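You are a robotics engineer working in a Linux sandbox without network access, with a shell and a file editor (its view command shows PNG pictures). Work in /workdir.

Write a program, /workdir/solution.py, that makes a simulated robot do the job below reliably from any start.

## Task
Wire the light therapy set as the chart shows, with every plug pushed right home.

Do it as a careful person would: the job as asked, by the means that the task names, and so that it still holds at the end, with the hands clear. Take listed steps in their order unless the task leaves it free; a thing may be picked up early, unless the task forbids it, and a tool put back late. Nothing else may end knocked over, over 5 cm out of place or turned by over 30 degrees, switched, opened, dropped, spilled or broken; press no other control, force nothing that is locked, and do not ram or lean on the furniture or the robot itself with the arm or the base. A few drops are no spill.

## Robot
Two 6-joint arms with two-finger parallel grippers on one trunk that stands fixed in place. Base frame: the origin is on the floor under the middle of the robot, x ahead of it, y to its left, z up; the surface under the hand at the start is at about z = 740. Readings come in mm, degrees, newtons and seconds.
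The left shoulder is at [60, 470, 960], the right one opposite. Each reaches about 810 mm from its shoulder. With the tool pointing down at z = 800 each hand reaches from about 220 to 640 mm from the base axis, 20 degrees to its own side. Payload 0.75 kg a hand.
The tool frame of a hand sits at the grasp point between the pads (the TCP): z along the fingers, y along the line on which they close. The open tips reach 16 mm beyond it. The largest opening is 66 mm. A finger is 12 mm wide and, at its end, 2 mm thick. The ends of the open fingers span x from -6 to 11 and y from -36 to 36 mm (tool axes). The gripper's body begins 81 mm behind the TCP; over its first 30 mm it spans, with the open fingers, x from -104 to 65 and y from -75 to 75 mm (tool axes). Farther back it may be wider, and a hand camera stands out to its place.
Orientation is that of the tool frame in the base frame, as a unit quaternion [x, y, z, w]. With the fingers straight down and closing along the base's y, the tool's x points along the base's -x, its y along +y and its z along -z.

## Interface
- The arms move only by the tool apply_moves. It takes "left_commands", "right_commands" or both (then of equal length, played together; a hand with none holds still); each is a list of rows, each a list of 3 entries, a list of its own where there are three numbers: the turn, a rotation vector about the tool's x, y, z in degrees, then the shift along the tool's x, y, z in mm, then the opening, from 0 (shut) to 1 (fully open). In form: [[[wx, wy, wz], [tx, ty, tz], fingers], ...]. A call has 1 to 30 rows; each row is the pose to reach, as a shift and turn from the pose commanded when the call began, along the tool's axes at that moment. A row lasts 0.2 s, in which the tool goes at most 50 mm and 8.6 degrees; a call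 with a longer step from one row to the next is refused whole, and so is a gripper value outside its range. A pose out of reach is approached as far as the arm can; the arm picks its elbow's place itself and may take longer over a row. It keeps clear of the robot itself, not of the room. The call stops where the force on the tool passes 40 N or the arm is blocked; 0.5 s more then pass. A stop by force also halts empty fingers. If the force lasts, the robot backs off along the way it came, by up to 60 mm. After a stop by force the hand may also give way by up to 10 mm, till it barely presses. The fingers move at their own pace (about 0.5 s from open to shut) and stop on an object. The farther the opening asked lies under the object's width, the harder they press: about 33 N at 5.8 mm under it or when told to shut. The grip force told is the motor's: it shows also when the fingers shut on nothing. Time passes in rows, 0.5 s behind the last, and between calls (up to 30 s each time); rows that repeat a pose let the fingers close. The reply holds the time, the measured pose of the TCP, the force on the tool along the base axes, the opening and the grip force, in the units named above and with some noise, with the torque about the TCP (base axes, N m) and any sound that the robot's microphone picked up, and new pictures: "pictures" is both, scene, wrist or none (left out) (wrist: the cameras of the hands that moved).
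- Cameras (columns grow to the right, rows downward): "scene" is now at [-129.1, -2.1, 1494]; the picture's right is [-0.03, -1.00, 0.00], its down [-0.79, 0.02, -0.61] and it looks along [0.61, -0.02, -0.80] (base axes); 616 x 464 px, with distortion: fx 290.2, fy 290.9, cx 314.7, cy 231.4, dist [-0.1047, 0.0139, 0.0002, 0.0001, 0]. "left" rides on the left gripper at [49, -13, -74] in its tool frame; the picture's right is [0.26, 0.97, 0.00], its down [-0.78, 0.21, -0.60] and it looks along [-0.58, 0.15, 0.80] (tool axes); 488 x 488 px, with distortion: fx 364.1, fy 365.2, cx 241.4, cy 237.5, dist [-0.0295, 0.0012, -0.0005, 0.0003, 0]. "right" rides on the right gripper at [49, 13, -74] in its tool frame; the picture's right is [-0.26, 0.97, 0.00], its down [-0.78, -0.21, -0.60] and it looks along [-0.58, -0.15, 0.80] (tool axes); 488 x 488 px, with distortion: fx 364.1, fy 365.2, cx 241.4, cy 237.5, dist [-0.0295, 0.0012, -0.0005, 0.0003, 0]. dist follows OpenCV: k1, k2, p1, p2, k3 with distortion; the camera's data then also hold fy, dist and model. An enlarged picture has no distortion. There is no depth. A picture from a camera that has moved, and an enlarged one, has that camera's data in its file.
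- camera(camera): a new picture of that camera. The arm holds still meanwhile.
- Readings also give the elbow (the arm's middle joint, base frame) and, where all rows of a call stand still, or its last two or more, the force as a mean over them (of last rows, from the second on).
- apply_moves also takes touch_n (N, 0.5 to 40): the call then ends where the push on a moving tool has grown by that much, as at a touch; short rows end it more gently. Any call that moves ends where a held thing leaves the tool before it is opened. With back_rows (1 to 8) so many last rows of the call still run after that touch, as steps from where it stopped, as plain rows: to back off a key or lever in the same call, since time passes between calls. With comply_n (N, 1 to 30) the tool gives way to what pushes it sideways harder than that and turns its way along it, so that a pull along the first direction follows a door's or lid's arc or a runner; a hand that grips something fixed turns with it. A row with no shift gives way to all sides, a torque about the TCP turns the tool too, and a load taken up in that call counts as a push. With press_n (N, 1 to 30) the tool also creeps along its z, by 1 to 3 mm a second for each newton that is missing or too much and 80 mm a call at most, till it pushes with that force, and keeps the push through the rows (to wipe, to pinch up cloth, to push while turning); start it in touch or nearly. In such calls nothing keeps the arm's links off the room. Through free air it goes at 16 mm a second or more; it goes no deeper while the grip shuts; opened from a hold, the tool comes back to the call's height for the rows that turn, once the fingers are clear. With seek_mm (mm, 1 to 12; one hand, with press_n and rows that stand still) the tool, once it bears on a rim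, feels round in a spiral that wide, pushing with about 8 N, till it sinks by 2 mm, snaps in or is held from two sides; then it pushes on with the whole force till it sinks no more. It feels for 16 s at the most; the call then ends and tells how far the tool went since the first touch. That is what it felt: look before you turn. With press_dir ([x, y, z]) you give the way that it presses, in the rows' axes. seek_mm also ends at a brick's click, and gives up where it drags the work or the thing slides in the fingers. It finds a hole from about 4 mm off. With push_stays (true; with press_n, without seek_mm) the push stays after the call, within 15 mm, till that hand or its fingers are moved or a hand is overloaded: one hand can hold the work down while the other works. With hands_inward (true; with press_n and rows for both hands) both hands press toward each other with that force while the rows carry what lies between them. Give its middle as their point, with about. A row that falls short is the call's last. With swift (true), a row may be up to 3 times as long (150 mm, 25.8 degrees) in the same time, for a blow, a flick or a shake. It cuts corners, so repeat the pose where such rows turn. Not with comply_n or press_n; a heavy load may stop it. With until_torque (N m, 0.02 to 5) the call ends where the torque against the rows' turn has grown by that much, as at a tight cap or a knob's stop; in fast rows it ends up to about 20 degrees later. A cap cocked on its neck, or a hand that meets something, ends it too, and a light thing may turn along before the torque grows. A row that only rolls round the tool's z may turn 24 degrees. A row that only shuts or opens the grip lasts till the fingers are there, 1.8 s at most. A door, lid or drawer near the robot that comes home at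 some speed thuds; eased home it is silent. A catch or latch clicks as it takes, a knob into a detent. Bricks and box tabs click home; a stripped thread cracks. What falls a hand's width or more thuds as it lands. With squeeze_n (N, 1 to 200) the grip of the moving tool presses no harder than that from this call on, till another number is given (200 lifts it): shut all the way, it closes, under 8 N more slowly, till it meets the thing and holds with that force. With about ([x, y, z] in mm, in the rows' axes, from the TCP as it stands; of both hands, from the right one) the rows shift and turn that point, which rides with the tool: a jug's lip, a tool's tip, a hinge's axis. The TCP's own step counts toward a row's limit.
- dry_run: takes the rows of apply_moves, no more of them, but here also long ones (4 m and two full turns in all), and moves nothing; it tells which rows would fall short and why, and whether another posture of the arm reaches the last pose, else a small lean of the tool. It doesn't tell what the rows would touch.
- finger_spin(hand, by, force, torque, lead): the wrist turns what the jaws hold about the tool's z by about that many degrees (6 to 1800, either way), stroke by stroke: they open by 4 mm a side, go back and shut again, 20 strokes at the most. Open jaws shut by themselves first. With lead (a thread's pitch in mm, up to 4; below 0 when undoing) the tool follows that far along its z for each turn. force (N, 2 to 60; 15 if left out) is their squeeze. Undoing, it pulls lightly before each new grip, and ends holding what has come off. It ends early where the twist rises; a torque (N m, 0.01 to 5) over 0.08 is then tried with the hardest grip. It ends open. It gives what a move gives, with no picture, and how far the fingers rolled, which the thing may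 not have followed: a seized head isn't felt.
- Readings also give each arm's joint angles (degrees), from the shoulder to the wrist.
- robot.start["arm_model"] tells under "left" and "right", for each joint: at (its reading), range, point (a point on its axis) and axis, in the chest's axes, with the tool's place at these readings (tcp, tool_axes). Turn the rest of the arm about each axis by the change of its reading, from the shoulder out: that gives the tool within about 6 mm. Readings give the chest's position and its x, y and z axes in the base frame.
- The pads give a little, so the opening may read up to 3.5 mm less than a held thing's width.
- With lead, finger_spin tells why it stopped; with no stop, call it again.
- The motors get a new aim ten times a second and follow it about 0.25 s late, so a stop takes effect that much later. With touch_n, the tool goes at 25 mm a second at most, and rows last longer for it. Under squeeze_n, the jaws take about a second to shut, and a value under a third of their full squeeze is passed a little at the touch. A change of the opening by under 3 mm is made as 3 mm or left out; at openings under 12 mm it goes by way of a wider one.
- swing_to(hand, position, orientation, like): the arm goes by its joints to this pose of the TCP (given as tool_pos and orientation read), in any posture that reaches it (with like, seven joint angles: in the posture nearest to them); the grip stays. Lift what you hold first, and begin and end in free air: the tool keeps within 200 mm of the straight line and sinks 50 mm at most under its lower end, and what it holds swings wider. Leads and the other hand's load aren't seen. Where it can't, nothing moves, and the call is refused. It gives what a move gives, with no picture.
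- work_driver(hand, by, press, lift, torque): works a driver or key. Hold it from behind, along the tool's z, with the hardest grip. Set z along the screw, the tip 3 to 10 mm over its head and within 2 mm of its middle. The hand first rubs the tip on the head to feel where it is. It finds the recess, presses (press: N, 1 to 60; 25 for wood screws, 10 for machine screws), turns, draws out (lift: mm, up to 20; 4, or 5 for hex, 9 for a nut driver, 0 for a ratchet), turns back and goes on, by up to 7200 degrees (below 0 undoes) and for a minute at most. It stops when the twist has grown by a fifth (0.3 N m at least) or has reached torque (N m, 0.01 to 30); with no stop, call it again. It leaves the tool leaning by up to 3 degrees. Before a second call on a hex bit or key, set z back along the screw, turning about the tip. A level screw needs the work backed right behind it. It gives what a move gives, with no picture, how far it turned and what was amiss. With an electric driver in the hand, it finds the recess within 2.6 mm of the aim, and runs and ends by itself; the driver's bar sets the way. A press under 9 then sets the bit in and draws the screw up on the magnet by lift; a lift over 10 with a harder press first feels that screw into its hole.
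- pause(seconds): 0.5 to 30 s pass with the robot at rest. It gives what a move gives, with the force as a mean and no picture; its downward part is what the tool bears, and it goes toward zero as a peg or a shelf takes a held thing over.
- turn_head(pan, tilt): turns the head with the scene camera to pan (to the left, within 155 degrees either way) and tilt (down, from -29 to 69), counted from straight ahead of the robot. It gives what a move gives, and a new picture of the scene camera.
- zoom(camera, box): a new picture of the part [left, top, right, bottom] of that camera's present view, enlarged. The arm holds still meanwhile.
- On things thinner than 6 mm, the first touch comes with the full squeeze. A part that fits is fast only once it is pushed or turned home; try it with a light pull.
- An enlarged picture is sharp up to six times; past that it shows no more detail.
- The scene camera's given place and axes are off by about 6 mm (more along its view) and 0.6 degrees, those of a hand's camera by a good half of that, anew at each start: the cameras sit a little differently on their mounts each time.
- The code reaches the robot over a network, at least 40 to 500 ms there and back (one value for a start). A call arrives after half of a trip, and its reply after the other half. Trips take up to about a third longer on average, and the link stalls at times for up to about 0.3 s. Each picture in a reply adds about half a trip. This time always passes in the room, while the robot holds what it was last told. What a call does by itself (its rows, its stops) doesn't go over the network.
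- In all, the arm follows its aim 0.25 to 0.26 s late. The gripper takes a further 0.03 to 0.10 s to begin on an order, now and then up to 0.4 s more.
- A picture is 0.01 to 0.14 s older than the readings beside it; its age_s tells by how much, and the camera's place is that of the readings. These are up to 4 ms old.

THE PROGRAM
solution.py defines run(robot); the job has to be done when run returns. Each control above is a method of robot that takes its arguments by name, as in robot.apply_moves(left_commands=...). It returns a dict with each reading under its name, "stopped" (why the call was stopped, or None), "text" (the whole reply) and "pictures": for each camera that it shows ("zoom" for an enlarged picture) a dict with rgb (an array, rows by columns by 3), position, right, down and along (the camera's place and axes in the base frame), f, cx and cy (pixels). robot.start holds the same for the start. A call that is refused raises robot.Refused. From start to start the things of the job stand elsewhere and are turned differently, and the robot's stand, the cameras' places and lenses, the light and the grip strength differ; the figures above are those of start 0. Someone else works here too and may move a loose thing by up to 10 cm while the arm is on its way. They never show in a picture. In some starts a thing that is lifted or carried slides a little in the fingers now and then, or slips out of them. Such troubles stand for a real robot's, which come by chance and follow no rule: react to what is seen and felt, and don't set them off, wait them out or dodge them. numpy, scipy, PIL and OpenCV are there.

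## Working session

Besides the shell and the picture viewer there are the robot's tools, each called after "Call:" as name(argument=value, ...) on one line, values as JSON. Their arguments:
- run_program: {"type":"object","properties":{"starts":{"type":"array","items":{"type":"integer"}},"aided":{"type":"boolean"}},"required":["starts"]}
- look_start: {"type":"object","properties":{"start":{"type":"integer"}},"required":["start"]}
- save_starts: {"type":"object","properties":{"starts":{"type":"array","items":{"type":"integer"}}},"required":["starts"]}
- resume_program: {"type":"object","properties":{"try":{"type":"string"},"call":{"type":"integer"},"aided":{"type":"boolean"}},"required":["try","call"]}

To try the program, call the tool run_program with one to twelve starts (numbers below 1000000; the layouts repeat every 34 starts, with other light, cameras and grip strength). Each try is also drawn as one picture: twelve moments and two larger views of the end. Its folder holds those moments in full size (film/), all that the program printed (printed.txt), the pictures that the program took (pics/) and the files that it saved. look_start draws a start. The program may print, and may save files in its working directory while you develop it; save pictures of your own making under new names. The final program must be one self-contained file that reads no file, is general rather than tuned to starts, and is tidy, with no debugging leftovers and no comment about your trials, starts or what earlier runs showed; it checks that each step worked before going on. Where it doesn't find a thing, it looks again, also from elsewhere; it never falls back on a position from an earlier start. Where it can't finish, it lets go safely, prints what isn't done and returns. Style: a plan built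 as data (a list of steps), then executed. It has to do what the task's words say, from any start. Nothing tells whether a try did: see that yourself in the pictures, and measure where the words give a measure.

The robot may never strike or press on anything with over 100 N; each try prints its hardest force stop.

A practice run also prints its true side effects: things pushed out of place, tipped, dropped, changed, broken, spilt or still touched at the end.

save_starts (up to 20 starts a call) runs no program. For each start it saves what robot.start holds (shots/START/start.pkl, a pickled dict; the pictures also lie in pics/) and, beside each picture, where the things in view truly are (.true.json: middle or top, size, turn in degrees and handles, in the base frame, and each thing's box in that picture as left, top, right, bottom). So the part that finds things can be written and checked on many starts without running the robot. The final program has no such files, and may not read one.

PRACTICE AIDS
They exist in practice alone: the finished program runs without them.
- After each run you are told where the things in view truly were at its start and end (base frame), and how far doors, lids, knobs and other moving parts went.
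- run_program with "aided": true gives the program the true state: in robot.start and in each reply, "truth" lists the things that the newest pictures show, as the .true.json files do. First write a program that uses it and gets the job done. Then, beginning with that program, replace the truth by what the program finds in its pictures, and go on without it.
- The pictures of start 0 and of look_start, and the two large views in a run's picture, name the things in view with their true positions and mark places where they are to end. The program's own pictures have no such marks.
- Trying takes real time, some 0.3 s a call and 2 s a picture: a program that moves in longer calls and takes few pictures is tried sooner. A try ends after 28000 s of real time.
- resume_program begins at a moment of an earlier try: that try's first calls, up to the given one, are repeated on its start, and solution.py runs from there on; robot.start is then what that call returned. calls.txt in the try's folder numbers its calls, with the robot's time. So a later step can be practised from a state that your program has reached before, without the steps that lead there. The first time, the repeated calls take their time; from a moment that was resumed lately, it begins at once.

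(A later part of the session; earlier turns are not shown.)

```bash
cd /workdir && sed -n 420,900p solution.py
```

```text
        order = cv2.convexHull(pixels.astype(np.float32), returnPoints=False)[:, 0]
        order = np.append(order, order[0])
        length = np.r_[0, np.cumsum(np.linalg.norm(np.diff(pixels[order], axis=0), axis=1) + 1e-6)]
        count = int(np.clip(length[-1] / spacing, 8, 300))
        at = (np.arange(count) + 0.5) * length[-1] / count
        here = np.array([np.interp(at, length, points[order, k]) for k in range(3)]).T
        along = unit(np.diff(points[order], axis=0))[np.searchsorted(length, at) - 1]
        seen = view.project(pose(here))
        tangent = unit(view.project(pose(here + 0.1 * along)) - seen)
        parts.append(np.c_[here, seen, tangent[:, 1], -tangent[:, 0], np.tile(unit(colour), (count, 1)),
                           np.full(count, len(parts))])
        hulls.append(pixels[order].astype(np.float32))
    rows = np.vstack(parts)
    if solid:
        rows = rows[[all(k == row[10] or cv2.pointPolygonTest(hull, tuple(row[3:5]), True) < -2
                         for k, hull in enumerate(hulls)) for row in rows]]
    return rows[:, :3], rows[:, 3:5], rows[:, 5:7], rows[:, 7:10], rows[:, 10].astype(int)


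def nearest_edges(view, pixels, outward, colours, reach):
    """How far out the picture's edge lies from each outline point, and how clear it is (0 to 1)."""
    steps = np.arange(-reach - 2, reach + 2.1, 0.5)
    strip = view.sample(pixels[:, None] + steps[None, :, None] * outward[:, None])
    strip = cv2.GaussianBlur(strip, (0, 1), 1.5)
    change = strip[:, 2:] - strip[:, :-2]
    change = np.where(colours.any(1)[:, None], (change * colours[:, None]).sum(2), np.linalg.norm(change, axis=2))
    steps, rows = steps[1:-1], np.arange(len(pixels))
    best = (change * np.exp(-0.5 * (steps / reach) ** 2))[:, 1:-1].argmax(1) + 1
    before, peak, after = (change[rows, best + k] for k in (-1, 0, 1))
    offset = steps[best] + 0.5 * np.clip(0.5 * (before - after) / np.minimum(before - 2 * peak + after, -1e-6), -1, 1)
    return offset, np.clip((peak - 3) / 8, 0, 1) * view.open_at(pixels)


class Match:
    """A model fitted to a picture's edges. Sigma is how far each of the pose's six values may stray."""

    def __init__(self, view, model, pose, sigma, reaches=(10, 6, 4, 3, 2, 2), solid=False, prior=None):
        prior, stiffness = prior or pose, np.diag(1 / np.square(sigma))
        for reach in reaches:
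            points, pixels, outward, colours, self.shape = outline(view, model, pose, solid=solid)
            offset, clear = nearest_edges(view, pixels, outward, colours, reach)
            slopes = np.array([((view.project((pose * Pose.small(d))(points)) - pixels) * outward).sum(1) / 0.01
                               for d in np.eye(6) * 0.01]).T
            strayed, step = (prior.inverse() * pose).vector(), np.zeros(6)
            for width in np.geomspace(reach * 1.5, max(0.8, reach / 4), 6):
                weight = 0.2 * clear / (1 + ((offset - slopes @ step) / width) ** 2) ** 2
                self.firmness = slopes.T @ (slopes * weight[:, None])
                step = np.linalg.solve(self.firmness + stiffness, slopes.T @ (weight * offset) - stiffness @ strayed)
            pose = pose * Pose.small(step)
        self.pose, self.pixels, self.miss = pose, pixels, offset - slopes @ step
        self.agree, self.open = clear * np.exp(-0.5 * (self.miss / 0.8) ** 2), view.open_at(pixels)

    def share(self, shape=None):
        """The part of the outline, or of one shape's, that the picture bears out. What is
        hidden doesn't count, so long as a third is in view."""
        chosen = np.ones(len(self.shape), bool) if shape is None else self.shape == shape
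        return float(self.agree[chosen].sum()) / max(self.open[chosen].sum(), chosen.sum() / 3, 1)

    def support(self):
        """The part of the whole outline, hidden or not, that the picture bears out."""
        return float(self.agree.mean())


def slide(view, model, pose, reach, solid=False):
    """The pose swung round the camera, by up to `reach` pixels, to where the outline fits best."""
    _, pixels, outward, colours, _ = outline(view, model, pose, solid=solid)
    image = cv2.GaussianBlur(view.image, (0, 0), 2.0)
    slopes = np.dstack([cv2.Sobel(image, -1, 1, 0), cv2.Sobel(image, -1, 0, 1)]) / 8
    slopes *= (view.hidden[..., None] == 0) / (np.linalg.norm(slopes, axis=2, keepdims=True) + 5)
    slopes = np.pad(slopes, ((2 * reach,) * 2, (2 * reach,) * 2, (0, 0)))
    score = np.zeros((2 * reach + 1,) * 2, np.float32)
    near = view.shows(pixels, 1 - reach)
    if not near.any():
        return pose
    for (u, v), way, colour in zip(np.round(pixels[near]).astype(int), outward[near], colours[near]):
        window = slopes[v + reach:v + 3 * reach + 1, u + reach:u + 3 * reach + 1]
        score += np.maximum(window @ np.outer(way, colour).ravel().astype(np.float32), 0) ** 2
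    row, column = np.unravel_index(score.argmax(), score.shape)
    middle = pixels[near].mean(0)
    swing = turn(np.degrees(np.cross(view.ray(middle), view.ray(middle + [column - reach, row - reach]))))
    return Pose(swing @ pose.R, swing @ (pose.p - view.camera.p) + view.camera.p)


# ---------------------------------------------------------------- the things on the table

TABLE, BOARD_TOP = 740.0, 749.0
SOCKET_HEIGHT, DISC_RADIUS, PLUG_RADIUS, CORD_RADIUS = 30.0, 10.6, 7.5, 2.0
PIN_LENGTH = {"black": 10.0, "blue": 30.0, "yellow": 14.0, "red": 30.0}
HOLE_RADIUS = {"black": 3.15, "blue": 3.6, "yellow": 2.15, "red": 3.6}
ON_TABLE = (15, 15, 0.01, 0.01, 0.01, 10)  # how far a device may lie from a first guess
LIGHTER, DARKER, EITHER = (1, 1, 1), (-1, -1, -1), (0, 0, 0)
TO_WHITE = {"black": LIGHTER, "blue": (1, 0.6, 0), "yellow": (0, 0, 1), "red": (0, 1, 1), "purple": (1, 1.3, 0.4)}
TO_PLAIN = {"black": LIGHTER, "blue": (1, 0, -1), "yellow": (0, -1, 1), "red": (-1, 1, 0)}


def tint(image, colour):
    """How surely (0 to 1) each pixel has this colour."""
    r, g, b = np.moveaxis(image, -1, 0)
    ramps = {
        "red": lambda: [((r - np.maximum(g, b)) / (r + 20), 0.28, 0.45)],
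        "blue": lambda: [((b - r) / (b + 20), 0.2, 0.4)],
        "yellow": lambda: [((np.minimum(r, g) - b) / (r + 20), 0.27, 0.4)],
        "wooden": lambda: [(r / (b + 1), 1.12, 1.18)],
        "dark": lambda: [((r + g + b) / 3 + 3 * np.maximum(g - b - 4, 0), 135, 100)],
        "black": lambda: [(image.max(-1) + 1.5 * abs(r - b), 175, 130), ((2 * g + 50) / (r + b + 50), 1.11, 1.06)],
    }[colour]()
    return np.prod([np.clip((x - no) / (yes - no), 0, 1) for x, no, yes in ramps], axis=0, dtype=np.float32)


def plug_model(colour):
    """Body and sleeve of a plug; its frame is at the body's front, with x along the pin."""
    return [(lathe([(0, 6.5), (-1, PLUG_RADIUS), (-27, PLUG_RADIUS), (-28, 6.7)], 16), TO_PLAIN[colour]),
            (lathe([(-28, 4.5), (-38, 3.0)], 24), TO_PLAIN[colour])]


def socket_model(colour):
    """The printed disc, the hole, and the bright rim round it."""
    return [(ring(0, DISC_RADIUS), TO_WHITE[colour]), (ring(0, HOLE_RADIUS[colour]), LIGHTER),
            (ring(0, HOLE_RADIUS[colour] + 0.8), np.negative(TO_WHITE[colour]))]


class Device:
    """A box with sockets; its frame is at the foot of its front face's middle, with x into it.
    It is first picked out by its beacons (colour, point) or else by its sockets' discs. It keeps the colours
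    of the plugs whose pins have entered it and of those that are home, and how far pushes have slid it."""

    def __init__(self, name, size, sockets, marks, beacons, shade=DARKER, board=None):
        self.name, self.size, self.sockets = name, size, sockets
        self.beacons = beacons or [(colour, self.place(colour)) for colour in sockets if colour != "black"]
        self.blocks = [(0, size[0], 0, size[1] / 2, size[2])] + ([board] if board else [])
        self.shapes = [(casing(*size), shade)] + marks
        self.pose, self.best_fit, self.entered, self.home, self.slid = None, 0.0, set(), set(), 0.0

    @property
    def model(self):
        """Its shapes, with what shows of its sockets and the bodies of the plugs that are home."""
        parts = {colour: socket_model(colour)[:1 if colour in self.entered else 3] for colour in self.sockets}
        parts.update({colour: plug_model(colour)[:1] for colour in self.home})
        return self.shapes + [(points + self.place(colour), change) for colour in parts for points, change in parts[colour]]

    def place(self, colour):
        return np.array([0, self.sockets[colour], SOCKET_HEIGHT])

    def socket(self, colour):
        return self.pose.ahead(*self.place(colour))

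    def solids(self):
        """Blocks (front, back, middle, half width, top) that hold the device and the plugs that are home in it."""
        plugs = [(-38, 0, self.sockets[colour], PLUG_RADIUS, SOCKET_HEIGHT + PLUG_RADIUS) for colour in self.home]
        return self.blocks + plugs

    def clearance(self, points):
        x, y, z = self.pose.inverse()(points).T
        return np.min([np.max([front - x, x - back, abs(y - middle) - half, z - top], axis=0)
                       for front, back, middle, half, top in self.solids()], axis=0)

    def hide_in(self, view):
        """Mark what the device and its plugs cover."""
        for front, back, _, half, top in self.blocks:
            view.hide(self.pose(np.mgrid[front:back:8j, -half:half:12j, 0:top:8j].reshape(3, -1).T))
        for colour in self.home:
            view.hide(self.socket(colour)(lathe([(0, PLUG_RADIUS + 1), (-28, PLUG_RADIUS + 1), (-38, 4)], 12)))


def light_panel(colour):
    diodes = plate(49.4, (38.2, 64.5), (54.4, 140.5))
    return Device(f"{colour} panel", (85, 110, 60), {colour: 0}, [(diodes, TO_WHITE[colour])],
                  [(colour, diodes.mean(0))], board=(38, 70, 0, 55, 146))


def therapy_set():
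    band, display = plate(104.3, (0, 60.2), (0, 79.3)), plate(29.7, (0, 57.8), (0, 77.7))
    devices = [Device("controller", (120, 220, 85), {"black": 78, "blue": 26, "yellow": -26, "red": -78},
                      [(band, TO_WHITE["purple"])], []),
               light_panel("blue"), light_panel("red"),
               Device("timer", (85, 90, 85), {"yellow": 0}, [(display, LIGHTER)], []),
               Device("power pack", (100, 90, 62), {"black": 0}, [], [("dark", [45, 0, 40])], shade=LIGHTER)]
    return {device.name: device for device in devices}


def on_table(points):
    x, y = points[..., 0], points[..., 1]
    return (x > 225) & (x < 760) & (abs(y) < 640)


def patches(view, colour, least):
    """The middles of the patches of one colour, small holes filled, that are at least so thick (mm), thickest first."""
    def thicker(mask, width):
        size = max(round(view.scale() * width), 2)
        return cv2.morphologyEx(mask, cv2.MORPH_OPEN, np.ones((size, size)))

    mask = cv2.morphologyEx((tint(view.image, colour) > 0.5).astype(np.uint8), cv2.MORPH_CLOSE, np.ones((3, 3)))
    filled = binary_fill_holes(mask).astype(np.uint8)
    mask = thicker(filled - thicker(filled - mask, 12), least)
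    (count, labels), depth = cv2.connectedComponents(mask), cv2.distanceTransform(mask, cv2.DIST_L2, 3)
    depths = sorted((depth * (labels == label) for label in range(1, count)), key=np.max, reverse=True)
    return [np.argwhere(depth > 0.7 * depth.max()).mean(0)[::-1] for depth in depths]


def find_device(views, device, others):
    """The best fit of a device round the patches of its beacons' colours, or None."""
    found = []
    for view, (colour, point) in itertools.product(views, device.beacons):
        middles = patches(view, colour, 21 if colour == "dark" else 6.5)
        places = [view.on_level(middle, TABLE + point[2]) for middle in middles]
        places = [p for p in places if on_table(p) and all(other.clearance([p])[0] > 10 for other in others)]
        for place in places[:12]:
            for yaw in range(-48, 49, 16):
                pose = slide(view, device.model, Pose.level(place, yaw).ahead(*np.negative(point)), 16)
                found.append((Match(view, device.model, settle_on_table(view.camera, pose), ON_TABLE, (8, 5, 3)), view))
    matches = [Match(view, device.model, match.pose, ON_TABLE, (3, 2, 2)) for match, view in
               sorted(found, key=lambda pair: -pair[0].support())[:4]]
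    return max(matches, key=Match.support, default=None)


def track_device(views, device):
    """The best fit of a device near where it last stood."""
    guess = Pose.level([*device.pose.p[:2], TABLE], device.pose.yaw)
    starts = [(view, settle_on_table(view.camera, slide(view, device.model, guess, 16))) for view in views]
    return max((Match(view, device.model, start, ON_TABLE, (6, 4, 2, 2)) for view, start in starts), key=Match.support)


def settle_on_table(camera, pose):
    """The level pose on the table that looks the same from this camera."""
    return Pose.level(camera.p + (pose.p - camera.p) * (TABLE - camera.p[2]) / (pose.p[2] - camera.p[2]), pose.yaw)


# Zones (from x, to x, from |y|, to |y|, weight) in which a lead's colour counts for or against a find.
PLUG_PATTERN = [(-13, 13, 0, 6, 0.75), (-28, -16, 0, 2.2, 0.25), (-13, 13, 10.5, 15, -0.7), (18, 25, 0, 7, -0.3),
                (-28, -20, 6, 11, -0.2)]
CORD_PATTERN = [(-9, 9, 0, 1.6, 1.0), (-9, 9, 4.5, 14, -2.0)]


def spot(view, colour, pattern, middle, extent, z, cell):
    """The level poses at which a pattern fits the patches of one colour, with their scores, best first."""
    points, pixels = view.level_grid(middle, extent, z, cell)
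    chart = tint(view.sample(pixels, cv2.GaussianBlur(view.image, (0, 0), 0.7)), colour) * view.open_at(pixels)
    steps = np.arange(-round(30 / cell), round(30 / cell) + 1) * cell
    window, yaws, scores = np.dstack(np.meshgrid(steps, steps, indexing="ij")), np.arange(0, 360, 10), []
    for yaw in yaws:
        x, y = np.moveaxis(window @ turn([0, 0, yaw])[:2, :2], -1, 0)
        zones = [((x > back) & (x < front) & (abs(y) >= near) & (abs(y) < far), weight)
                 for back, front, near, far, weight in pattern]
        scores.append(cv2.filter2D(chart, -1, sum(zone * weight / zone.sum() for zone, weight in zones).astype(np.float32)))
    best, way, found = np.max(scores, axis=0) * on_table(points), np.argmax(scores, axis=0), []
    while best.max() > 0.5 and len(found) < 40:
        i, j = np.unravel_index(best.argmax(), best.shape)
        found.append((float(best[i, j]), Pose.level(points[i, j], yaws[way[i, j]])))
        cv2.circle(best, (int(j), int(i)), int(14 / cell), 0, -1)
    return found


def share_of(colour, view, points):
    """How much of a patch of points has this colour."""
    return float(tint(view.sample(view.project(points)[None]), colour).mean())


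def grounded(view, pose, radius):
    """A round thing seen at this pose, set on the board or on the table, with the doubt as to which it lies on."""
    beside = [(x, side * (radius + y), -radius) for x in (-8, 0, 8) for y in (6, 11) for side in (1, -1)]
    on_board = share_of("wooden", view, pose(beside))
    level = (BOARD_TOP if on_board > 0.5 else TABLE) + radius
    return Pose(pose.R, view.on_level(view.project(pose.p), level)), min(on_board, 1 - on_board)


def spot_plugs(view, colour, middle, extent, cell):
    found = spot(view, colour, PLUG_PATTERN, middle, extent, BOARD_TOP + PLUG_RADIUS, cell)
    return [(score, grounded(view, pose, PLUG_RADIUS)[0].ahead(14)) for score, pose in found[:6]]


def coloured_besides(colour):
    """The other leads that show by their colour; black is too like a shadow."""
    return [other for other in PIN_LENGTH if other not in (colour, "black")]


def cord_tint(seen, colour):
    """How surely each pixel shows a cord of this colour, not a sheen on something grey or black."""
    return tint(seen, colour) * (colour == "black" or np.ptp(seen, axis=-1) > 60)


def spot_cords(view, colour, middle, extent, cell, berth=16):
    """The places at which a cord can be taken, with no other lead beside it for so far either way, each with a doubt."""
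    span = np.arange(-15, 16)
    for _, pose in spot(view, colour, CORD_PATTERN, middle, extent, BOARD_TOP, cell):
        cord, doubt = grounded(view, pose, CORD_RADIUS)
        seen = view.sample(view.project(cord([[(x, y, 0) for x in range(-berth, berth + 1)] for y in span])))
        dark = seen[abs(span) > 3 * CORD_RADIUS].max(-1) < 0.55 * np.median(seen.max(-1))
        clutter = max(dark.mean() / 2, *(cord_tint(seen, other).mean() for other in coloured_besides(colour)))
        if clutter < 0.03:
            yield cord, doubt + 10 * clutter


# Zones round a plug (from x, to x, from y, to y, z), with the part of each that a cord must cover to count.
ACROSS = (-27, -5, -3, 4, PLUG_RADIUS + 1), 0.12
ALONGSIDE = [((-28, -6, 8, 14, 0), 0.3), ((-28, -6, -13, -7, 0), 0.3)]
NEARBY = (-60, 15, -24, 25, 0), 0.02


def cord_in_way(view, colour, plug, wary):
    """The colour of another lead's cord that the fingers would take up with a plug, or None. If wary, one that
    lies nearby counts too. A black cord can be told from a shadow only where it lies across the plug."""
    for (back, front, right, left, z), least in [ACROSS] + ALONGSIDE + [NEARBY] * wary:
        seen = view.sample(view.project(plug([[(x, y, z) for x in range(back, front)] for y in range(right, left)])))
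        others = [other for other in PIN_LENGTH if other != colour and (other != "black" or z > 0)]
        share, other = max((cord_tint(seen, other).mean(), other) for other in others)
        if share > least:
            return other
    return None


def cord_over_pin(view, colour, plug, heights=(6,)):
    """Whether another lead's coloured cord crosses a plug's pin at one of these heights above it."""
    patches = [[(x, y, z) for x in range(int(PIN_LENGTH[colour]) + 4) for y in range(-8, 9, 2)] for z in heights]
    seen = view.sample(view.project(plug(patches)))
    return any(cord_tint(seen, other).sum(1).max() > 14 for other in coloured_besides(colour))


def match_plug(view, colour, pose, sigma, reach):
    """Fit a plug near a pose, trying its facets in several positions."""
    model = plug_model(colour)
    start = slide(view, model, pose, reach, solid=True)
    rough = Match(view, model, start, sigma, (14, 10, 6, 4), solid=True, prior=pose)
    return max((Match(view, model, rolled(rough.pose, roll), sigma, (4, 3, 2, 2), solid=True, prior=rolled(pose, roll))
                for roll in (-7.5, 0, 7.5)), key=lambda match: match.share(0))


class Bench:
    """The devices on the table, and the latest pictures of it."""

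    def __init__(self):
        self.devices, self.views = therapy_set(), []

    def room(self, points):
        """How near these points come to a device or to a plug that is home."""
        return min((device.clearance(points).min() for device in self.devices.values() if device.pose), default=math.inf)

    def masked(self, view):
        for device in self.devices.values():
            device.hide_in(view)
        return view

    def seen(self, grid):
        """The colours at a grid of points, each from the first picture that shows it."""
        image = np.zeros(grid.shape, np.float32)
        for view in reversed(self.views):
            pixels = view.project(grid)
            image[view.open_at(pixels)] = view.sample(pixels)[view.open_at(pixels)]
        return image

    def plugged(self, colour):
        """The sockets in which the plugs of a lead stick."""
        return [device.socket(colour) for device in self.devices.values() if colour in device.entered]

    def locate(self, views):
        """Bring the devices' places up to date; gives the names of those that aren't seen."""
        placed = []
        for device in self.devices.values():
            matches = [track_device(views, device)] if device.pose else []
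            if not matches or matches[0].share() < 0.8 * device.best_fit:
                matches += filter(None, [find_device(views, device, placed)])
            match = max(matches, key=Match.support, default=None)
            if match and match.share() > max(0.38, *(0.6 * other.best_fit for other in self.devices.values())):
                device.pose, device.best_fit = match.pose, max(match.share(), 0.9 * device.best_fit)
                placed.append(device)
        return [name for name, device in self.devices.items() if device not in placed]

    def loose_plugs(self, colour):
        """The plugs of one colour that the pictures show lying about, with their scores, surest first."""
        found = []
        for view in self.views:
            for score, pose in spot_plugs(view, colour, (470, 0), (250, 620), 1.5):
                if self.room([pose.ahead(-14, 0, -5).p]) > -5:
                    match = Match(view, plug_model(colour), pose, (3, 3, 0.1, 0.1, 0.1, 8), (3, 2, 2), solid=True)
                    found.append((score + 0.3 * match.share(0), match.pose))
        plugs = []
        for score, pose in sorted(found, key=lambda pair: -pair[0]):
            if score > 0.75 and all(norm(pose([-14, 0, 0]) - other([-14, 0, 0])) > 13 for _, other in plugs):
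                plugs.append((score, pose))
        return [(score, pose) for score, pose in plugs[:2] if score > plugs[0][0] - 0.2]

    def under_own_cord(self, colour, plug):
        """Whether a loose plug lies where its cord comes down from the other plug's socket."""
        places = [socket.inverse()(plug([-14, 0, 0])) for socket in self.plugged(colour)]
        return any(x > -130 and abs(y) < 20 for x, y, _ in places)

    def course(self, colour):
        """Points along the cord of a lead that is plugged in at both ends, or None if it can't be followed all the way."""
        start, end = (socket.ahead(-38).turned(180) for socket in self.plugged(colour))
        pose, points = Pose.level(self.views[0].on_level(self.views[0].project(start.p), BOARD_TOP), start.yaw), []
        yaws = np.arange(-48, 49, 4)
        fan = [Pose().turned(yaw)([(x, y, 0) for x in range(2, 16) for y in (-1, 0, 1)]) for yaw in yaws]
        for _ in range(130):
            shares = tint(self.seen(pose(fan)), colour).mean(1) - abs(yaws) / 500
            if shares.max() < 0.15:
                break
            pose = pose.turned(yaws[shares.argmax()]).ahead(4)
            points.append(pose.p)
        if norm(pose.p - end.p) > 50:
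            return None
        return np.array([start.p] + [p for p in points if min(norm(p - start.p), norm(p - end.p)) > 40] + [end.p])

    def loop_over(self, colour, plugs):
        """The colour and course of a finished lead whose cord lies over this one near its loose plugs, or None."""
        around = np.array([(x, y, 0) for x in range(-8, 9, 2) for y in range(-8, 9, 2)])
        for other in coloured_besides(colour):
            if len(self.plugged(other)) == 2 and (course := self.course(other)) is not None:
                crosses = cord_tint(self.seen(course[:, None] + around), colour).mean(1) > 0.07
                if (cdist(course[crosses], [plug.p for plug in plugs]) < 50).any():
                    return other, course
        return None

    def free_spots(self, colour):
        """Places and headings at which a plug can be laid on flat, bare ground, with their clutter."""
        grid = np.dstack([*np.meshgrid(np.arange(230, 560, 2.0), np.arange(-400, 400, 2.0), indexing="ij"),
                          np.full((165, 400), BOARD_TOP)])
        image = self.seen(grid)
        clutter = np.max([tint(image, "dark" if shade == "black" else shade) * (0.5 if shade == colour else 1)
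                          for shade in PIN_LENGTH], axis=0)
        wood = tint(image, "wooden")
        patch = np.array([(x, y, 0) for x in range(-44, int(PIN_LENGTH[colour]) + 8, 2) for y in range(-20, 21, 2)])
        for x, y, yaw in itertools.product(range(300, 500, 15), range(-240, 241, 20), range(-90, 91, 30)):
            points = Pose.level([x, y, BOARD_TOP], yaw)(patch)
            i, j = np.clip(np.round((points[:, :2] - grid[0, 0, :2]) / 2).astype(int), 0, [164, 399]).T
            on_board = wood[i, j].mean()
            cost = 60 * clutter[i, j].mean() + 15 * min(on_board, 1 - on_board)
            if cost < 6 and self.room(points[::7]) > 15:
                yield cost, Pose.level([x, y, (BOARD_TOP if on_board > 0.5 else TABLE) + PLUG_RADIUS], yaw)


# ---------------------------------------------------------------- choosing grips

GRIP_BACK = 17.0  # from the front of a plug's body to where the fingers hold it
PICK_OPENING, HOVER = 21.0, 65.0
PITCHES, ROLLS = range(5, 41, 5), range(-32, 33, 8)
TWIST = 16.0  # how far a plug is rolled to either side while it is pushed
CORD_REACH, CORD_SLACK = 390.0, 22.0

Way = namedtuple("Way", "effort arm pitch roll")


def tips_under(pitch, depth):
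    """The tool at a pitch, with the lowest edge of its fingertips so deep under the origin."""
    tilt = math.radians(pitch)
    return hand_frame(pitch).ahead(0, 0, -16 - (6 * abs(math.sin(tilt)) - depth) / math.cos(tilt))


def plug_grip(pitch):
    """The tool in the frame of a lying plug, with the fingertips just clear of what it lies on."""
    return tips_under(pitch, PLUG_RADIUS - 0.7).moved([-GRIP_BACK, 0, 0])


def cord_grip(pitch):
    """The tool in the frame of a lying cord, with the fingertips brushing what it lies on."""
    return tips_under(pitch, CORD_RADIUS + 0.8)


def facing(point, yaw, pitch, roll, distance):
    """The tool pose that has a point in the middle of its camera's picture."""
    return (Pose.level(point, yaw) * hand_frame(pitch, roll)).ahead(*(np.array([0.62, 0, -0.78]) * distance - [49, 0, -74]))


class Planner:
    """Weighs poses of the hands for the arms' reach and for the room round them."""

    def __init__(self, arms, bench):
        self.arms, self.bench = arms, bench

    def clearance(self, tool, opening):
        """The hand's distance from the nearest device, or its body's from the board."""
        points = tool(np.vstack([PALM, *fingers(opening), *[(f[:4] + f[4:]) / 2 for f in fingers(opening)]]))
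        return min(self.bench.room(points), points[:len(PALM), 2].min() - BOARD_TOP)

    def effort(self, arm, tools, opening=PICK_OPENING):
        """How awkward the worst of these poses is; infinite if one of them can't be taken."""
        strain = max(arm.strain(tool) for tool in tools)
        if strain == math.inf:
            return strain
        room = min(self.clearance(tool, opening) for tool in tools)
        return math.inf if room < 3 else strain + (max(10 - room, 0) / 4) ** 2

    def pick_effort(self, arm, tool):
```

```bash
cd /workdir && sed -n 900,1300p solution.py
```

```text
    def pick_effort(self, arm, tool):
        return self.effort(arm, [tool, tool.ahead(0, 0, -HOVER), tool.moved([0, 0, 50])])

    def insert_effort(self, arm, socket, colour, grip, roll):
        home = rolled(socket, roll)
        tools = [home.ahead(-PIN_LENGTH[colour] - 45) * grip, (home * grip).ahead(0, 0, -45)]
        tools += [rolled(home.ahead(3), twist) * grip for twist in (-0.7 * TWIST, 0.7 * TWIST)]
        return self.effort(arm, tools) + (roll / 25) ** 2

    def vantage(self, arms, point, yaw, pitches, distance):
        """The arm and pose from which a hand's camera most easily faces a point."""
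        stances = [(arm, facing(point, yaw - swing * arm.side, pitch, 0, distance))
                   for pitch in pitches for swing in (0, 15, -15, 30, 45) for arm in arms]
        efforts = [max(self.effort(arm, [tool], FULL_OPENING), 1) for arm, tool in stances]
        if min(efforts) == math.inf:
            raise Setback("no hand's camera can be brought to face the place")
        return stances[int(np.argmin(efforts))]

    def ways_in(self, socket, colour):
        """The ways of holding a plug with which it can be put into a socket, easiest first."""
        ways = []
        for arm, pitch in itertools.product(self.arms, PITCHES):
            effort, roll = min((self.insert_effort(arm, socket, colour, plug_grip(pitch), roll), roll) for roll in ROLLS)
            if effort < math.inf:
                ways.append(Way(effort + ((pitch - 22) / 15) ** 2, arm, pitch, roll))
        return sorted(ways, key=lambda way: way.effort)

    def best_way(self, plug, ways):
        """The easiest of these ways once taking up the plug is counted in."""
        return min((way._replace(effort=way.effort + self.pick_effort(way.arm, plug * plug_grip(way.pitch)))
                    for way in ways), key=lambda way: way.effort)

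    def ferry(self, colour, plugs, ways):
        """The arm, plug, pitch and spot for laying a plug where one of the ways can take it, or None."""
        takes = [(self.pick_effort(arm, plug * plug_grip(pitch)) + ((pitch - 20) / 30) ** 2, arm, plug, pitch)
                 for arm in self.arms for plug in plugs for pitch in range(-30, 51, 10)]
        takes = sorted((take for take in takes if take[0] < math.inf), key=lambda take: take[0])[:8]
        if not takes:
            return None
        anchors = [socket.p for socket in self.bench.plugged(colour)]
        least, best = math.inf, None
        for cost, place in sorted(self.bench.free_spots(colour), key=lambda pair: pair[0]):
            if cost + ways[0].effort > least or any(norm(place.p - anchor) > CORD_REACH for anchor in anchors):
                continue
            cost += max(self.best_way(place.turned(yaw), ways[:3]).effort for yaw in (-20, 20))
            for effort, arm, plug, pitch in takes:
                total = cost + effort + norm(place.p - plug.p) / 100 + abs(wrap(place.yaw - plug.yaw)) / 60
                if total < least and (total := total + self.pick_effort(arm, place * plug_grip(pitch))) < least:
                    least, best = total, (arm, plug, pitch, place)
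        return best

    def spot_under(self, arm, colour, held):
        """The free spot close under a held plug at which it is most easily laid down, or None."""
        plug = arm.pose() * held
        near = [(cost + norm((place.p - plug.p)[:2]) / 15 + abs(wrap(place.yaw - plug.yaw)) / 30, place)
                for cost, place in self.bench.free_spots(colour) if norm((place.p - plug.p)[:2]) < 70]
        costs = [(cost + self.pick_effort(arm, place * held.inverse()) / 2, place) for cost, place in near]
        cost, place = min(costs, key=lambda pair: pair[0], default=(math.inf, None))
        return place if cost < math.inf else None

    def holds_to_draw(self, colour, plug, socket):
        """Holds (cost, cord pose, shift) for drawing a lead into the open: by the cord behind a
        plug that can't be taken or, failing that, by the cord nearest to the table's edge."""
        for view in self.bench.views:
            for cord, doubt in spot_cords(view, colour, (400, 0), (155, 500), 1.5):
                yield 10 * doubt + 12 + abs(cord.p[0] - 265) / 10, cord, np.array([max(490 - cord.p[0], 60), 0, 0])
                if plug:
                    x, y, _ = plug.inverse()(cord.p)
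                    askew = abs(math.sin(math.radians(cord.yaw - plug.yaw)))
                    end = plug([-60, 0, 0]) + [0, np.clip(socket.p[1] - plug.p[1], -40, 40), 0]
                    shift = np.array([np.clip(end[0], 310, 420), end[1], plug.p[2]]) - plug.p
                    yield 10 * doubt + abs(x + 70) / 25 + abs(y) / 10 + 3 * askew, cord, shift

    def holds_to_uncover(self, colour, plug, close_view):
        """Holds for lifting a cord off another lead's plug: beside the plug, to be laid
        down sideways and toward the cord's own sockets, so that it slackens."""
        ends = [device.socket(colour)([-40, 0, 0]) for device in self.bench.devices.values() if colour in device.sockets]
        for view in [close_view] + self.bench.views:
            for cord, doubt in spot_cords(view, colour, plug.p, (90, 90), 1.0):
                x, y, _ = plug.inverse()(cord.p)
                inward, across = unit((np.mean(ends, axis=0) - cord.p) * [1, 1, 0]), cord.R[:, 1]
                shift = math.copysign(65, across @ inward) * across + 25 * inward
                if abs(y) > 16 and all(norm(cord.p + shift - end) < norm(cord.p - end) + 15 for end in ends):
                    yield 10 * doubt + math.hypot(x + 15, y) / 12, cord, shift

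    def holds_to_swing(self, colour, course, plugs):
        """Holds for swinging a finished lead's loop aside, so that its two parts, from the hold to
        each socket, stay slack and fall short of these plugs by as much as can be."""
        along, ends = np.r_[0, np.cumsum(np.linalg.norm(np.diff(course, axis=0), axis=1))], course[[0, -1]]
        places = np.array([(x, y, BOARD_TOP) for x in range(300, 560, 10) for y in range(-500, 501, 10)])
        places = places[np.min([device.clearance(places) for device in self.bench.devices.values()], axis=0) > 50]
        middles = [plug([-14, 0, 0]) for plug in plugs]
        for view in self.bench.views:
            for cord, doubt in spot_cords(view, colour, (400, 0), (155, 500), 1.5):
                lengths = abs(along[[0, -1]] - along[cdist([cord.p], course).argmin()])
                slack = places[(cdist(places, ends) < lengths - CORD_SLACK).all(1)]
                if len(slack) and cdist([cord.p], course).min() < 12:
                    short = (cdist(slack, middles)[:, :, None] + cdist(middles, ends) - lengths).min((1, 2))
                    yield 10 * doubt - short.max() / 10, cord, (slack[short.argmax()] - cord.p) * [1, 1, 0]

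    def best_hold(self, holds):
        """The arm, cord pose, pitch and shift for the easiest of these holds, or None."""
        options = []
        for cost, cord, shift in sorted(holds, key=lambda hold: hold[0])[:16]:
            for arm, yaw, pitch, part in itertools.product(self.arms, (0, 180), (0, 20, -20), (1, 0.75, 0.5)):
                tool = cord.turned(yaw) * cord_grip(pitch)
                effort = self.pick_effort(arm, tool) + self.effort(arm, [tool.moved(shift * part + 30 * UP)])
                total = cost + effort + abs(pitch) / 20 + 8 * (1 - part)
                options.append((total, arm, cord.turned(yaw), pitch, shift * part))
        cost, *best = min(options, key=lambda option: option[0], default=(math.inf,))
        return best if cost < math.inf else None


# ---------------------------------------------------------------- calibration

# Yaw, pitch, roll and distance of the left hand's camera; the right one's are their mirror images.
CONTROLLER_STANCES = [(0, 10, 0, 300), (-50, 20, 0, 270), (-25, 38, 0, 230), (0, 28, -22, 210), (0, 28, 22, 210),
                      (-15, 15, 0, 190), (15, 25, 15, 220)]
OUTER_STANCES = [(0, 0, 0, 250), (-30, 12, 0, 190), (20, 5, 20, 190)]


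class Calibration:
    """Finds the offsets of the arms' joints and of the three cameras, from views of devices that stand still."""

    def __init__(self, arms, head, devices):
        self.arms, self.head, self.devices = arms, head, devices
        self.sights, self.hands = {arm: [] for arm in arms}, {arm: [] for arm in arms}
        self.rough = self.places = [device.pose for device in devices]
        self.likely = np.array(([3] * 9 + [0.4] * 3) * 2 + [6, 6, 9, 1, 1, 1] + [2.5, 2.5, 1.5] * len(devices))
        self.adopt(np.zeros(len(self.likely)))

    def add(self, arm, index):
        """Take a picture of one of the devices and, if it is made out, fit the offsets anew."""
        view, model = arm.look(), self.devices[index].model
        hand = Match(view, [(finger, LIGHTER) for finger in fingers(FULL_OPENING)], view.tool,
                     (3, 3, 3, 0.4, 0.4, 0.4), (16, 10, 5, 3, 2))
        arm.hide_fingers(view)
        start = slide(view, model, self.places[index], 70 if len(self.sights[arm]) < 2 else 40)
        match = Match(view, model, start, (15, 15, 15, 5, 5, 5), (14, 10, 6, 4, 3, 2, 2))
        if match.share() > 0.45:
            spread = np.linalg.inv(match.firmness + 1e-3 * np.eye(6)) + np.diag(np.square([0.5] * 3 + [0.2] * 3))
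            weight = np.linalg.cholesky(np.linalg.inv(spread)).T
            self.sights[arm].append((index, view.joints, view.camera.inverse() * match.pose, weight))
            self.hands[arm].append((arm.lens * view.camera.inverse() * hand.pose).p)
            self.adopt(least_squares(self.misses, self.values, loss="soft_l1", f_scale=2, ftol=1e-4).x)

    def adopt(self, values):
        self.values, self.head_mount = values, Pose.small(values[24:30])
        for arm, part in zip(self.arms, values[:24].reshape(2, 12)):
            arm.offsets, arm.mount = part[:6], part[6:]
        self.places = [self.corrected(place) * Pose.level([x, y, 0], yaw)
                       for place, (x, y, yaw) in zip(self.rough, values[30:].reshape(-1, 3))]

    def corrected(self, place):
        """Where a thing stands that the head's camera, taken as it is read, showed at this place."""
        head = self.head * self.head_mount
        return settle_on_table(head, head * self.head.inverse() * place)

    def misses(self, values):
        self.adopt(values)
        misses = [values / self.likely]
        for arm in filter(self.sights.get, self.arms):
            mount = Pose.small(arm.mount)
            misses.append(mount(np.median(self.hands[arm], axis=0)) / 0.8)
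            for index, q, sight, weight in self.sights[arm]:
                seen = forward(arm.side, q + arm.offsets) * mount * arm.lens * sight
                misses.append(weight @ (self.places[index].inverse() * seen).vector())
        return np.concatenate(misses)


# ---------------------------------------------------------------- plugging in

LIGHT_PUSH, FIRM_PUSH, CORD_SQUEEZE = 3.0, 12.0, 2.5
SEATING_PUSH = 5.0, 6.5  # the least and most that close the last of the gap once a plug has snapped in
MOST_SLIDE = 30.0  # how far pushes may slide a device in all


class Plugging:
    """A held plug at its socket. The devices are light and slide before a straight push gets a plug
    home; rolling the plug to and fro takes up the pin's friction, so that a light push will do."""

    def __init__(self, planner, way, device, colour, held):
        self.planner, self.arm, self.roll = planner, way.arm, way.roll
        self.device, self.colour, self.held = device, colour, held
        self.pin, self.snaps = PIN_LENGTH[colour], way.arm.link.snaps

    def socket(self):
        return self.device.socket(self.colour)

    def tool(self, depth, twist=0.0):
        """The tool's pose with the pin's tip so deep in the socket."""
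        return rolled(self.socket(), self.roll + twist).ahead(depth - self.pin) * self.held.inverse()

    def tip(self):
        return (self.socket().inverse() * self.arm.pose() * self.held)([self.pin, 0, 0])

    def snapped(self):
        return self.arm.link.snaps > self.snaps

    def hide_hand(self, view):
        self.arm.hide_fingers(view)
        pin = lathe([(x, HOLE_RADIUS[self.colour] - 0.4) for x in (0, self.pin)], 12)
        for points in [pin] + [points for points, _ in plug_model(self.colour)]:
            view.hide((view.tool * self.held)(points))
        return view

    def sight(self, reach):
        """From one picture, measure how the plug sits in the fingers and where its socket is; gives the picture."""
        arm, colour, socket, (body, sleeve) = self.arm, self.colour, self.socket(), plug_model(self.colour)
        if arm.value("width") < 9:
            raise Setback(f"the {colour} plug has slipped out of the fingers")
        view = arm.look(np.vstack([(arm.pose() * self.held)(sleeve[0]), socket(ring(0, DISC_RADIUS + reach / 5))]))
        arm.hide_fingers(view, both=False)
        sigma = (3, 1, 2, 8, 4, 0.5)
        starts = [match_plug(view, colour, view.tool * self.held.ahead(shift), sigma, 30).pose for shift in (0, -7, 7)]
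        fit = max((Match(view, [(body[0], EITHER), sleeve], start, sigma, (4, 3, 2, 2), solid=True) for start in starts),
                  key=Match.support)
        held = upright(view.tool.inverse() * fit.pose, np.cross(view.tool.R.T @ fit.pose.R[:, 0], [0, 1, 0]))
        if fit.share(0) + fit.share(1) / 4 < 0.45:
            raise Setback(f"the {colour} plug has shifted in the fingers")
        self.held, marks = held, socket_model(colour)
        start = slide(self.hide_hand(view), marks, socket, reach)
        match = Match(view, marks, start, (2, 3, 3, 0.01, 0.01, 0.01), (8, 5, 3, 2, 2), prior=socket)
        if match.share() < 0.3:
            raise Setback(f"the {self.device.name}'s socket is not where it was")
        self.device.pose = self.device.pose.moved(match.pose.p - socket.p)
        if self.planner.effort(arm, [self.tool(self.pin)], 15) == math.inf:
            raise Setback(f"the {colour} plug can't be pushed home as it is now held")
        return view

    def twist(self, push):
        """Roll the plug to one side, to the other and back under a steady push; gives how far it went."""
        depth, socket = self.tip()[0], self.socket()
        limits = [side * next((twist for twist in np.arange(TWIST, 6, -2) if self.planner.effort(
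            self.arm, [self.tool(min(depth, self.pin), side * twist)], 15) < math.inf), 6) for side in (1, -1)]
        twists = np.interp(np.arange(1, 17), [0, 4, 12, 16], [0, *limits, 0])
        tools = [self.tool(depth + np.sign(push), twist) for twist in twists]
        self.arm.follow(tools, push=(socket.R[:, 0] * push, socket.p))
        return self.tip()[0] - depth

    def shed(self):
        """Draw back and up with the pin pointing down, so that a cord that hangs on it slides off."""
        start, socket = self.tool(-55).moved([0, 0, 25]), self.socket()
        place = socket([-self.pin - 110, 0, 65])
        tools = [Pose.level(place, socket.yaw + yaw) * Pose(turn([0, tilt, 0])) * self.held.inverse()
                 for tilt in (70, 55, 40, 25) for yaw in (-30 * self.arm.side, 0, 30 * self.arm.side)]
        easy = (tool for tool in tools if self.planner.effort(self.arm, [start.toward(tool, 0.5), tool], 15) < 6)
        tipped = next(easy, start)
        for tool in (start, tipped, start):
            self.arm.go(tool, 15, learn=False)

    def approach(self):
        """Bring the pin close before its socket, with no other cord on it that would be caught in the gap."""
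        for sheds in range(3):
            self.arm.go(self.tool(-42).moved([0, 0, 7]), 10)
            view = self.sight(45)
            if sheds == 2 or not cord_over_pin(view, self.colour, view.tool * self.held):
                break
            self.shed()
        self.arm.go(self.tool(-26), 8)
        self.arm.go(self.tool(-19))
        self.sight(20)

    def start_pin(self):
        """From before the socket, line the pin up with it and get it started."""
        for aside in ((0, 0), (0, 0), (0, -1.3), (0, 1.3), (1.3, 0), (-1.3, 0)):
            self.approach()
            self.device.pose = self.device.pose.ahead(0, *aside)
            for depth in (-13, -8, -4):
                self.arm.go(self.tool(depth))
            self.arm.go(self.tool(2), learn=False)
            for push in (LIGHT_PUSH - 1, LIGHT_PUSH, LIGHT_PUSH + 1):
                self.twist(push)
                if self.tip()[0] > 4:
                    self.device.entered.add(self.colour)
                    return
            self.twist(-LIGHT_PUSH - 1)
        raise Setback(f"the {self.colour} pin did not find the {self.device.name}'s socket")

    def start_afresh(self):
        """Twist out a plug that something keeps from going home, shed what is on its pin and start it anew."""
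        for pull in np.linspace(LIGHT_PUSH + 1, LIGHT_PUSH + 3, 16):
            self.twist(-pull)
            if self.tip()[0] < -2:
                self.device.entered.discard(self.colour)
                self.arm.go(self.tool(-25), 10, learn=False)
                self.shed()
                self.start_pin()
                return

    def watch(self):
        """How far behind its supposed place the device is seen to stand, past the fingers."""
        view = self.hide_hand(self.arm.look())
        match = Match(view, self.device.model, self.device.pose, (5, 1.5, 1, 0.2, 0.2, 1), (20, 14, 8, 4, 3, 2))
        return self.socket().inverse()(match.pose(self.device.place(self.colour)))[0] if match.share() > 0.28 else 0.0

    def push_home(self):
        """Twist on, with no more push than keeps the plug going and the device still, till it is right home."""
        push, most, start, behind, depths = LIGHT_PUSH + 1, FIRM_PUSH, self.device.pose, self.watch(), []
        for count in range(60):
            if self.snapped():
                break
            if push > 5 and count % 2 == 0 and (slid := self.watch()) > 2.5:
                behind, most = behind + slid, max(push - 1, LIGHT_PUSH + 2)
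            _, aside, above = start.inverse()(self.device.pose([0, *self.tip()[1:] / 2]))
            self.device.pose = start.ahead(behind, aside, np.clip(above, -2, 2))
            depths.append(self.tip()[0])
            stalled = push >= most and len(depths) > 8 and depths[-1] < depths[-8] + 1
            if stalled or depths[-1] > self.pin + 10 or self.device.slid + behind > MOST_SLIDE:
                break
            went = self.twist(min(push, most))
            push = np.clip(push + (1.0 if went < 0.4 else 0.5 if went < 1.1 else 0 if went < 4 else -0.5), LIGHT_PUSH, most)
        if self.snapped():
            self.twist(np.clip(min(push + 0.5, most), *SEATING_PUSH))


# ---------------------------------------------------------------- the job

HOME_GAP = 3.0  # a plug that seems to stand out by more than this isn't home
IN_HAND_VIEW = (4, 4, 2, 0.5, 0.5, 1.5)  # how far a device may lie from where a hand's camera expects it
SIDE_VIEWS = (0, -20, 20)  # the directions from which a socket is looked at, one after another
MOST_LIFTS = 3  # how often a cord is lifted out of the way before a plug is tried all the same
HELD_BACK = 14.0  # a hand that ends so far beside its aim is being pulled by a cord


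class Job:
    def __init__(self, robot):
        self.link, self.bench = Link(robot), Bench()
        self.arms = [Arm(self.link, name) for name in SIDE]
        self.planner = Planner(self.arms, self.bench)
        self.scene, self.head_mount = None, Pose()  # the whole picture of the head's camera, and that camera's offset
        self.carried = None  # for a plug in a hand: how it is held, and where it can be put back
        self.handled, self.snags, self.setbacks = set(), [], 0
        self.tries = Counter()  # how often, in this step, each remedy has been tried

    # -- getting about

    def route(self, arm, goal, step):
        """The poses along the lowest arch to a goal that clears the devices."""
        line = arm.line(goal, step)
        ends = min(self.planner.clearance(pose, arm.opening) for pose in (arm.pose(), goal))
        for height in (0, 30, 60, 100, 150):
            rises = np.minimum(2.5 * np.sin(np.linspace(0, np.pi, len(line) + 1)[1:]), 1) * height
            poses = [pose.moved(UP * rise) for pose, rise in zip(line, rises)]
            if min(self.planner.clearance(pose, arm.opening) for pose in poses) >= min(20, ends - 1):
                break
        return poses

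    def travel(self, arm, goal, step=35.0):
        arm.follow(self.route(arm, goal, step))

    def carry(self, arm, colour, goal):
        """Travel with a plug, feeling after each step whether a cord holds the hand back.
        If one does, go back a little and choose a spot there at which to lay the plug down."""
        held, place = self.carried
        poses = [arm.pose()] + self.route(arm, goal, 20)
        for count, pose in enumerate(poses[1:], 1):
            arm.follow([pose], learn=False)
            lag = pose.p - arm.pose().p
            if max(norm(lag[:2]), 1.5 * lag[2]) > HELD_BACK + 2 * self.tries["held back"]:
                arm.follow(poses[:count][:-4:-1], learn=False)
                self.tries["held back"] += 1
                self.carried = held, self.planner.spot_under(arm, colour, held) or place
                raise Setback(f"a cord holds the {colour} plug back")

    def park(self, arm):
        rest = Pose(p=[250, 380 * arm.side, 1050]) * hand_frame(0)
        if norm(arm.pose().p - rest.p) > 40:
            if arm.pose().p[2] < TABLE + 90:
                arm.go(arm.pose().moved([0, 0, 50]), learn=False)
            arm.opening = FULL_OPENING
            self.travel(arm, rest, 42)
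        if not arm.aim_known:
            arm.swing(rest)

    def withdraw(self):
        for arm in self.arms:
            self.park(arm)
        return True

    # -- looking

    def look_from(self, arm, tool, opening=FULL_OPENING):
        """A picture from one open hand, with the other out of its way."""
        self.park(next(other for other in self.arms if other is not arm))
        arm.opening = opening
        self.travel(arm, tool)
        return arm.hide_fingers(arm.look())

    def scan(self):
        """Pictures of the whole table from the hands, high above it."""
        views = [self.look_from(*self.planner.vantage([arm], [x, y * arm.side, TABLE], -20 * arm.side, (-15, -5, 5), 320))
                 for arm in self.arms for x, y in ((350, 300), (530, 470), (530, 280), (510, 70), (350, 70))]
        self.withdraw()
        return views

    def survey(self):
        """With both arms out of the way, look the table over and bring the devices' places up to date."""
        self.withdraw()
        self.scene = self.scene or View(self.link.call("turn_head", pan=0, tilt=50)["pictures"]["scene"])
        third = plate(170, (225, TABLE), (700, TABLE + 150))
```

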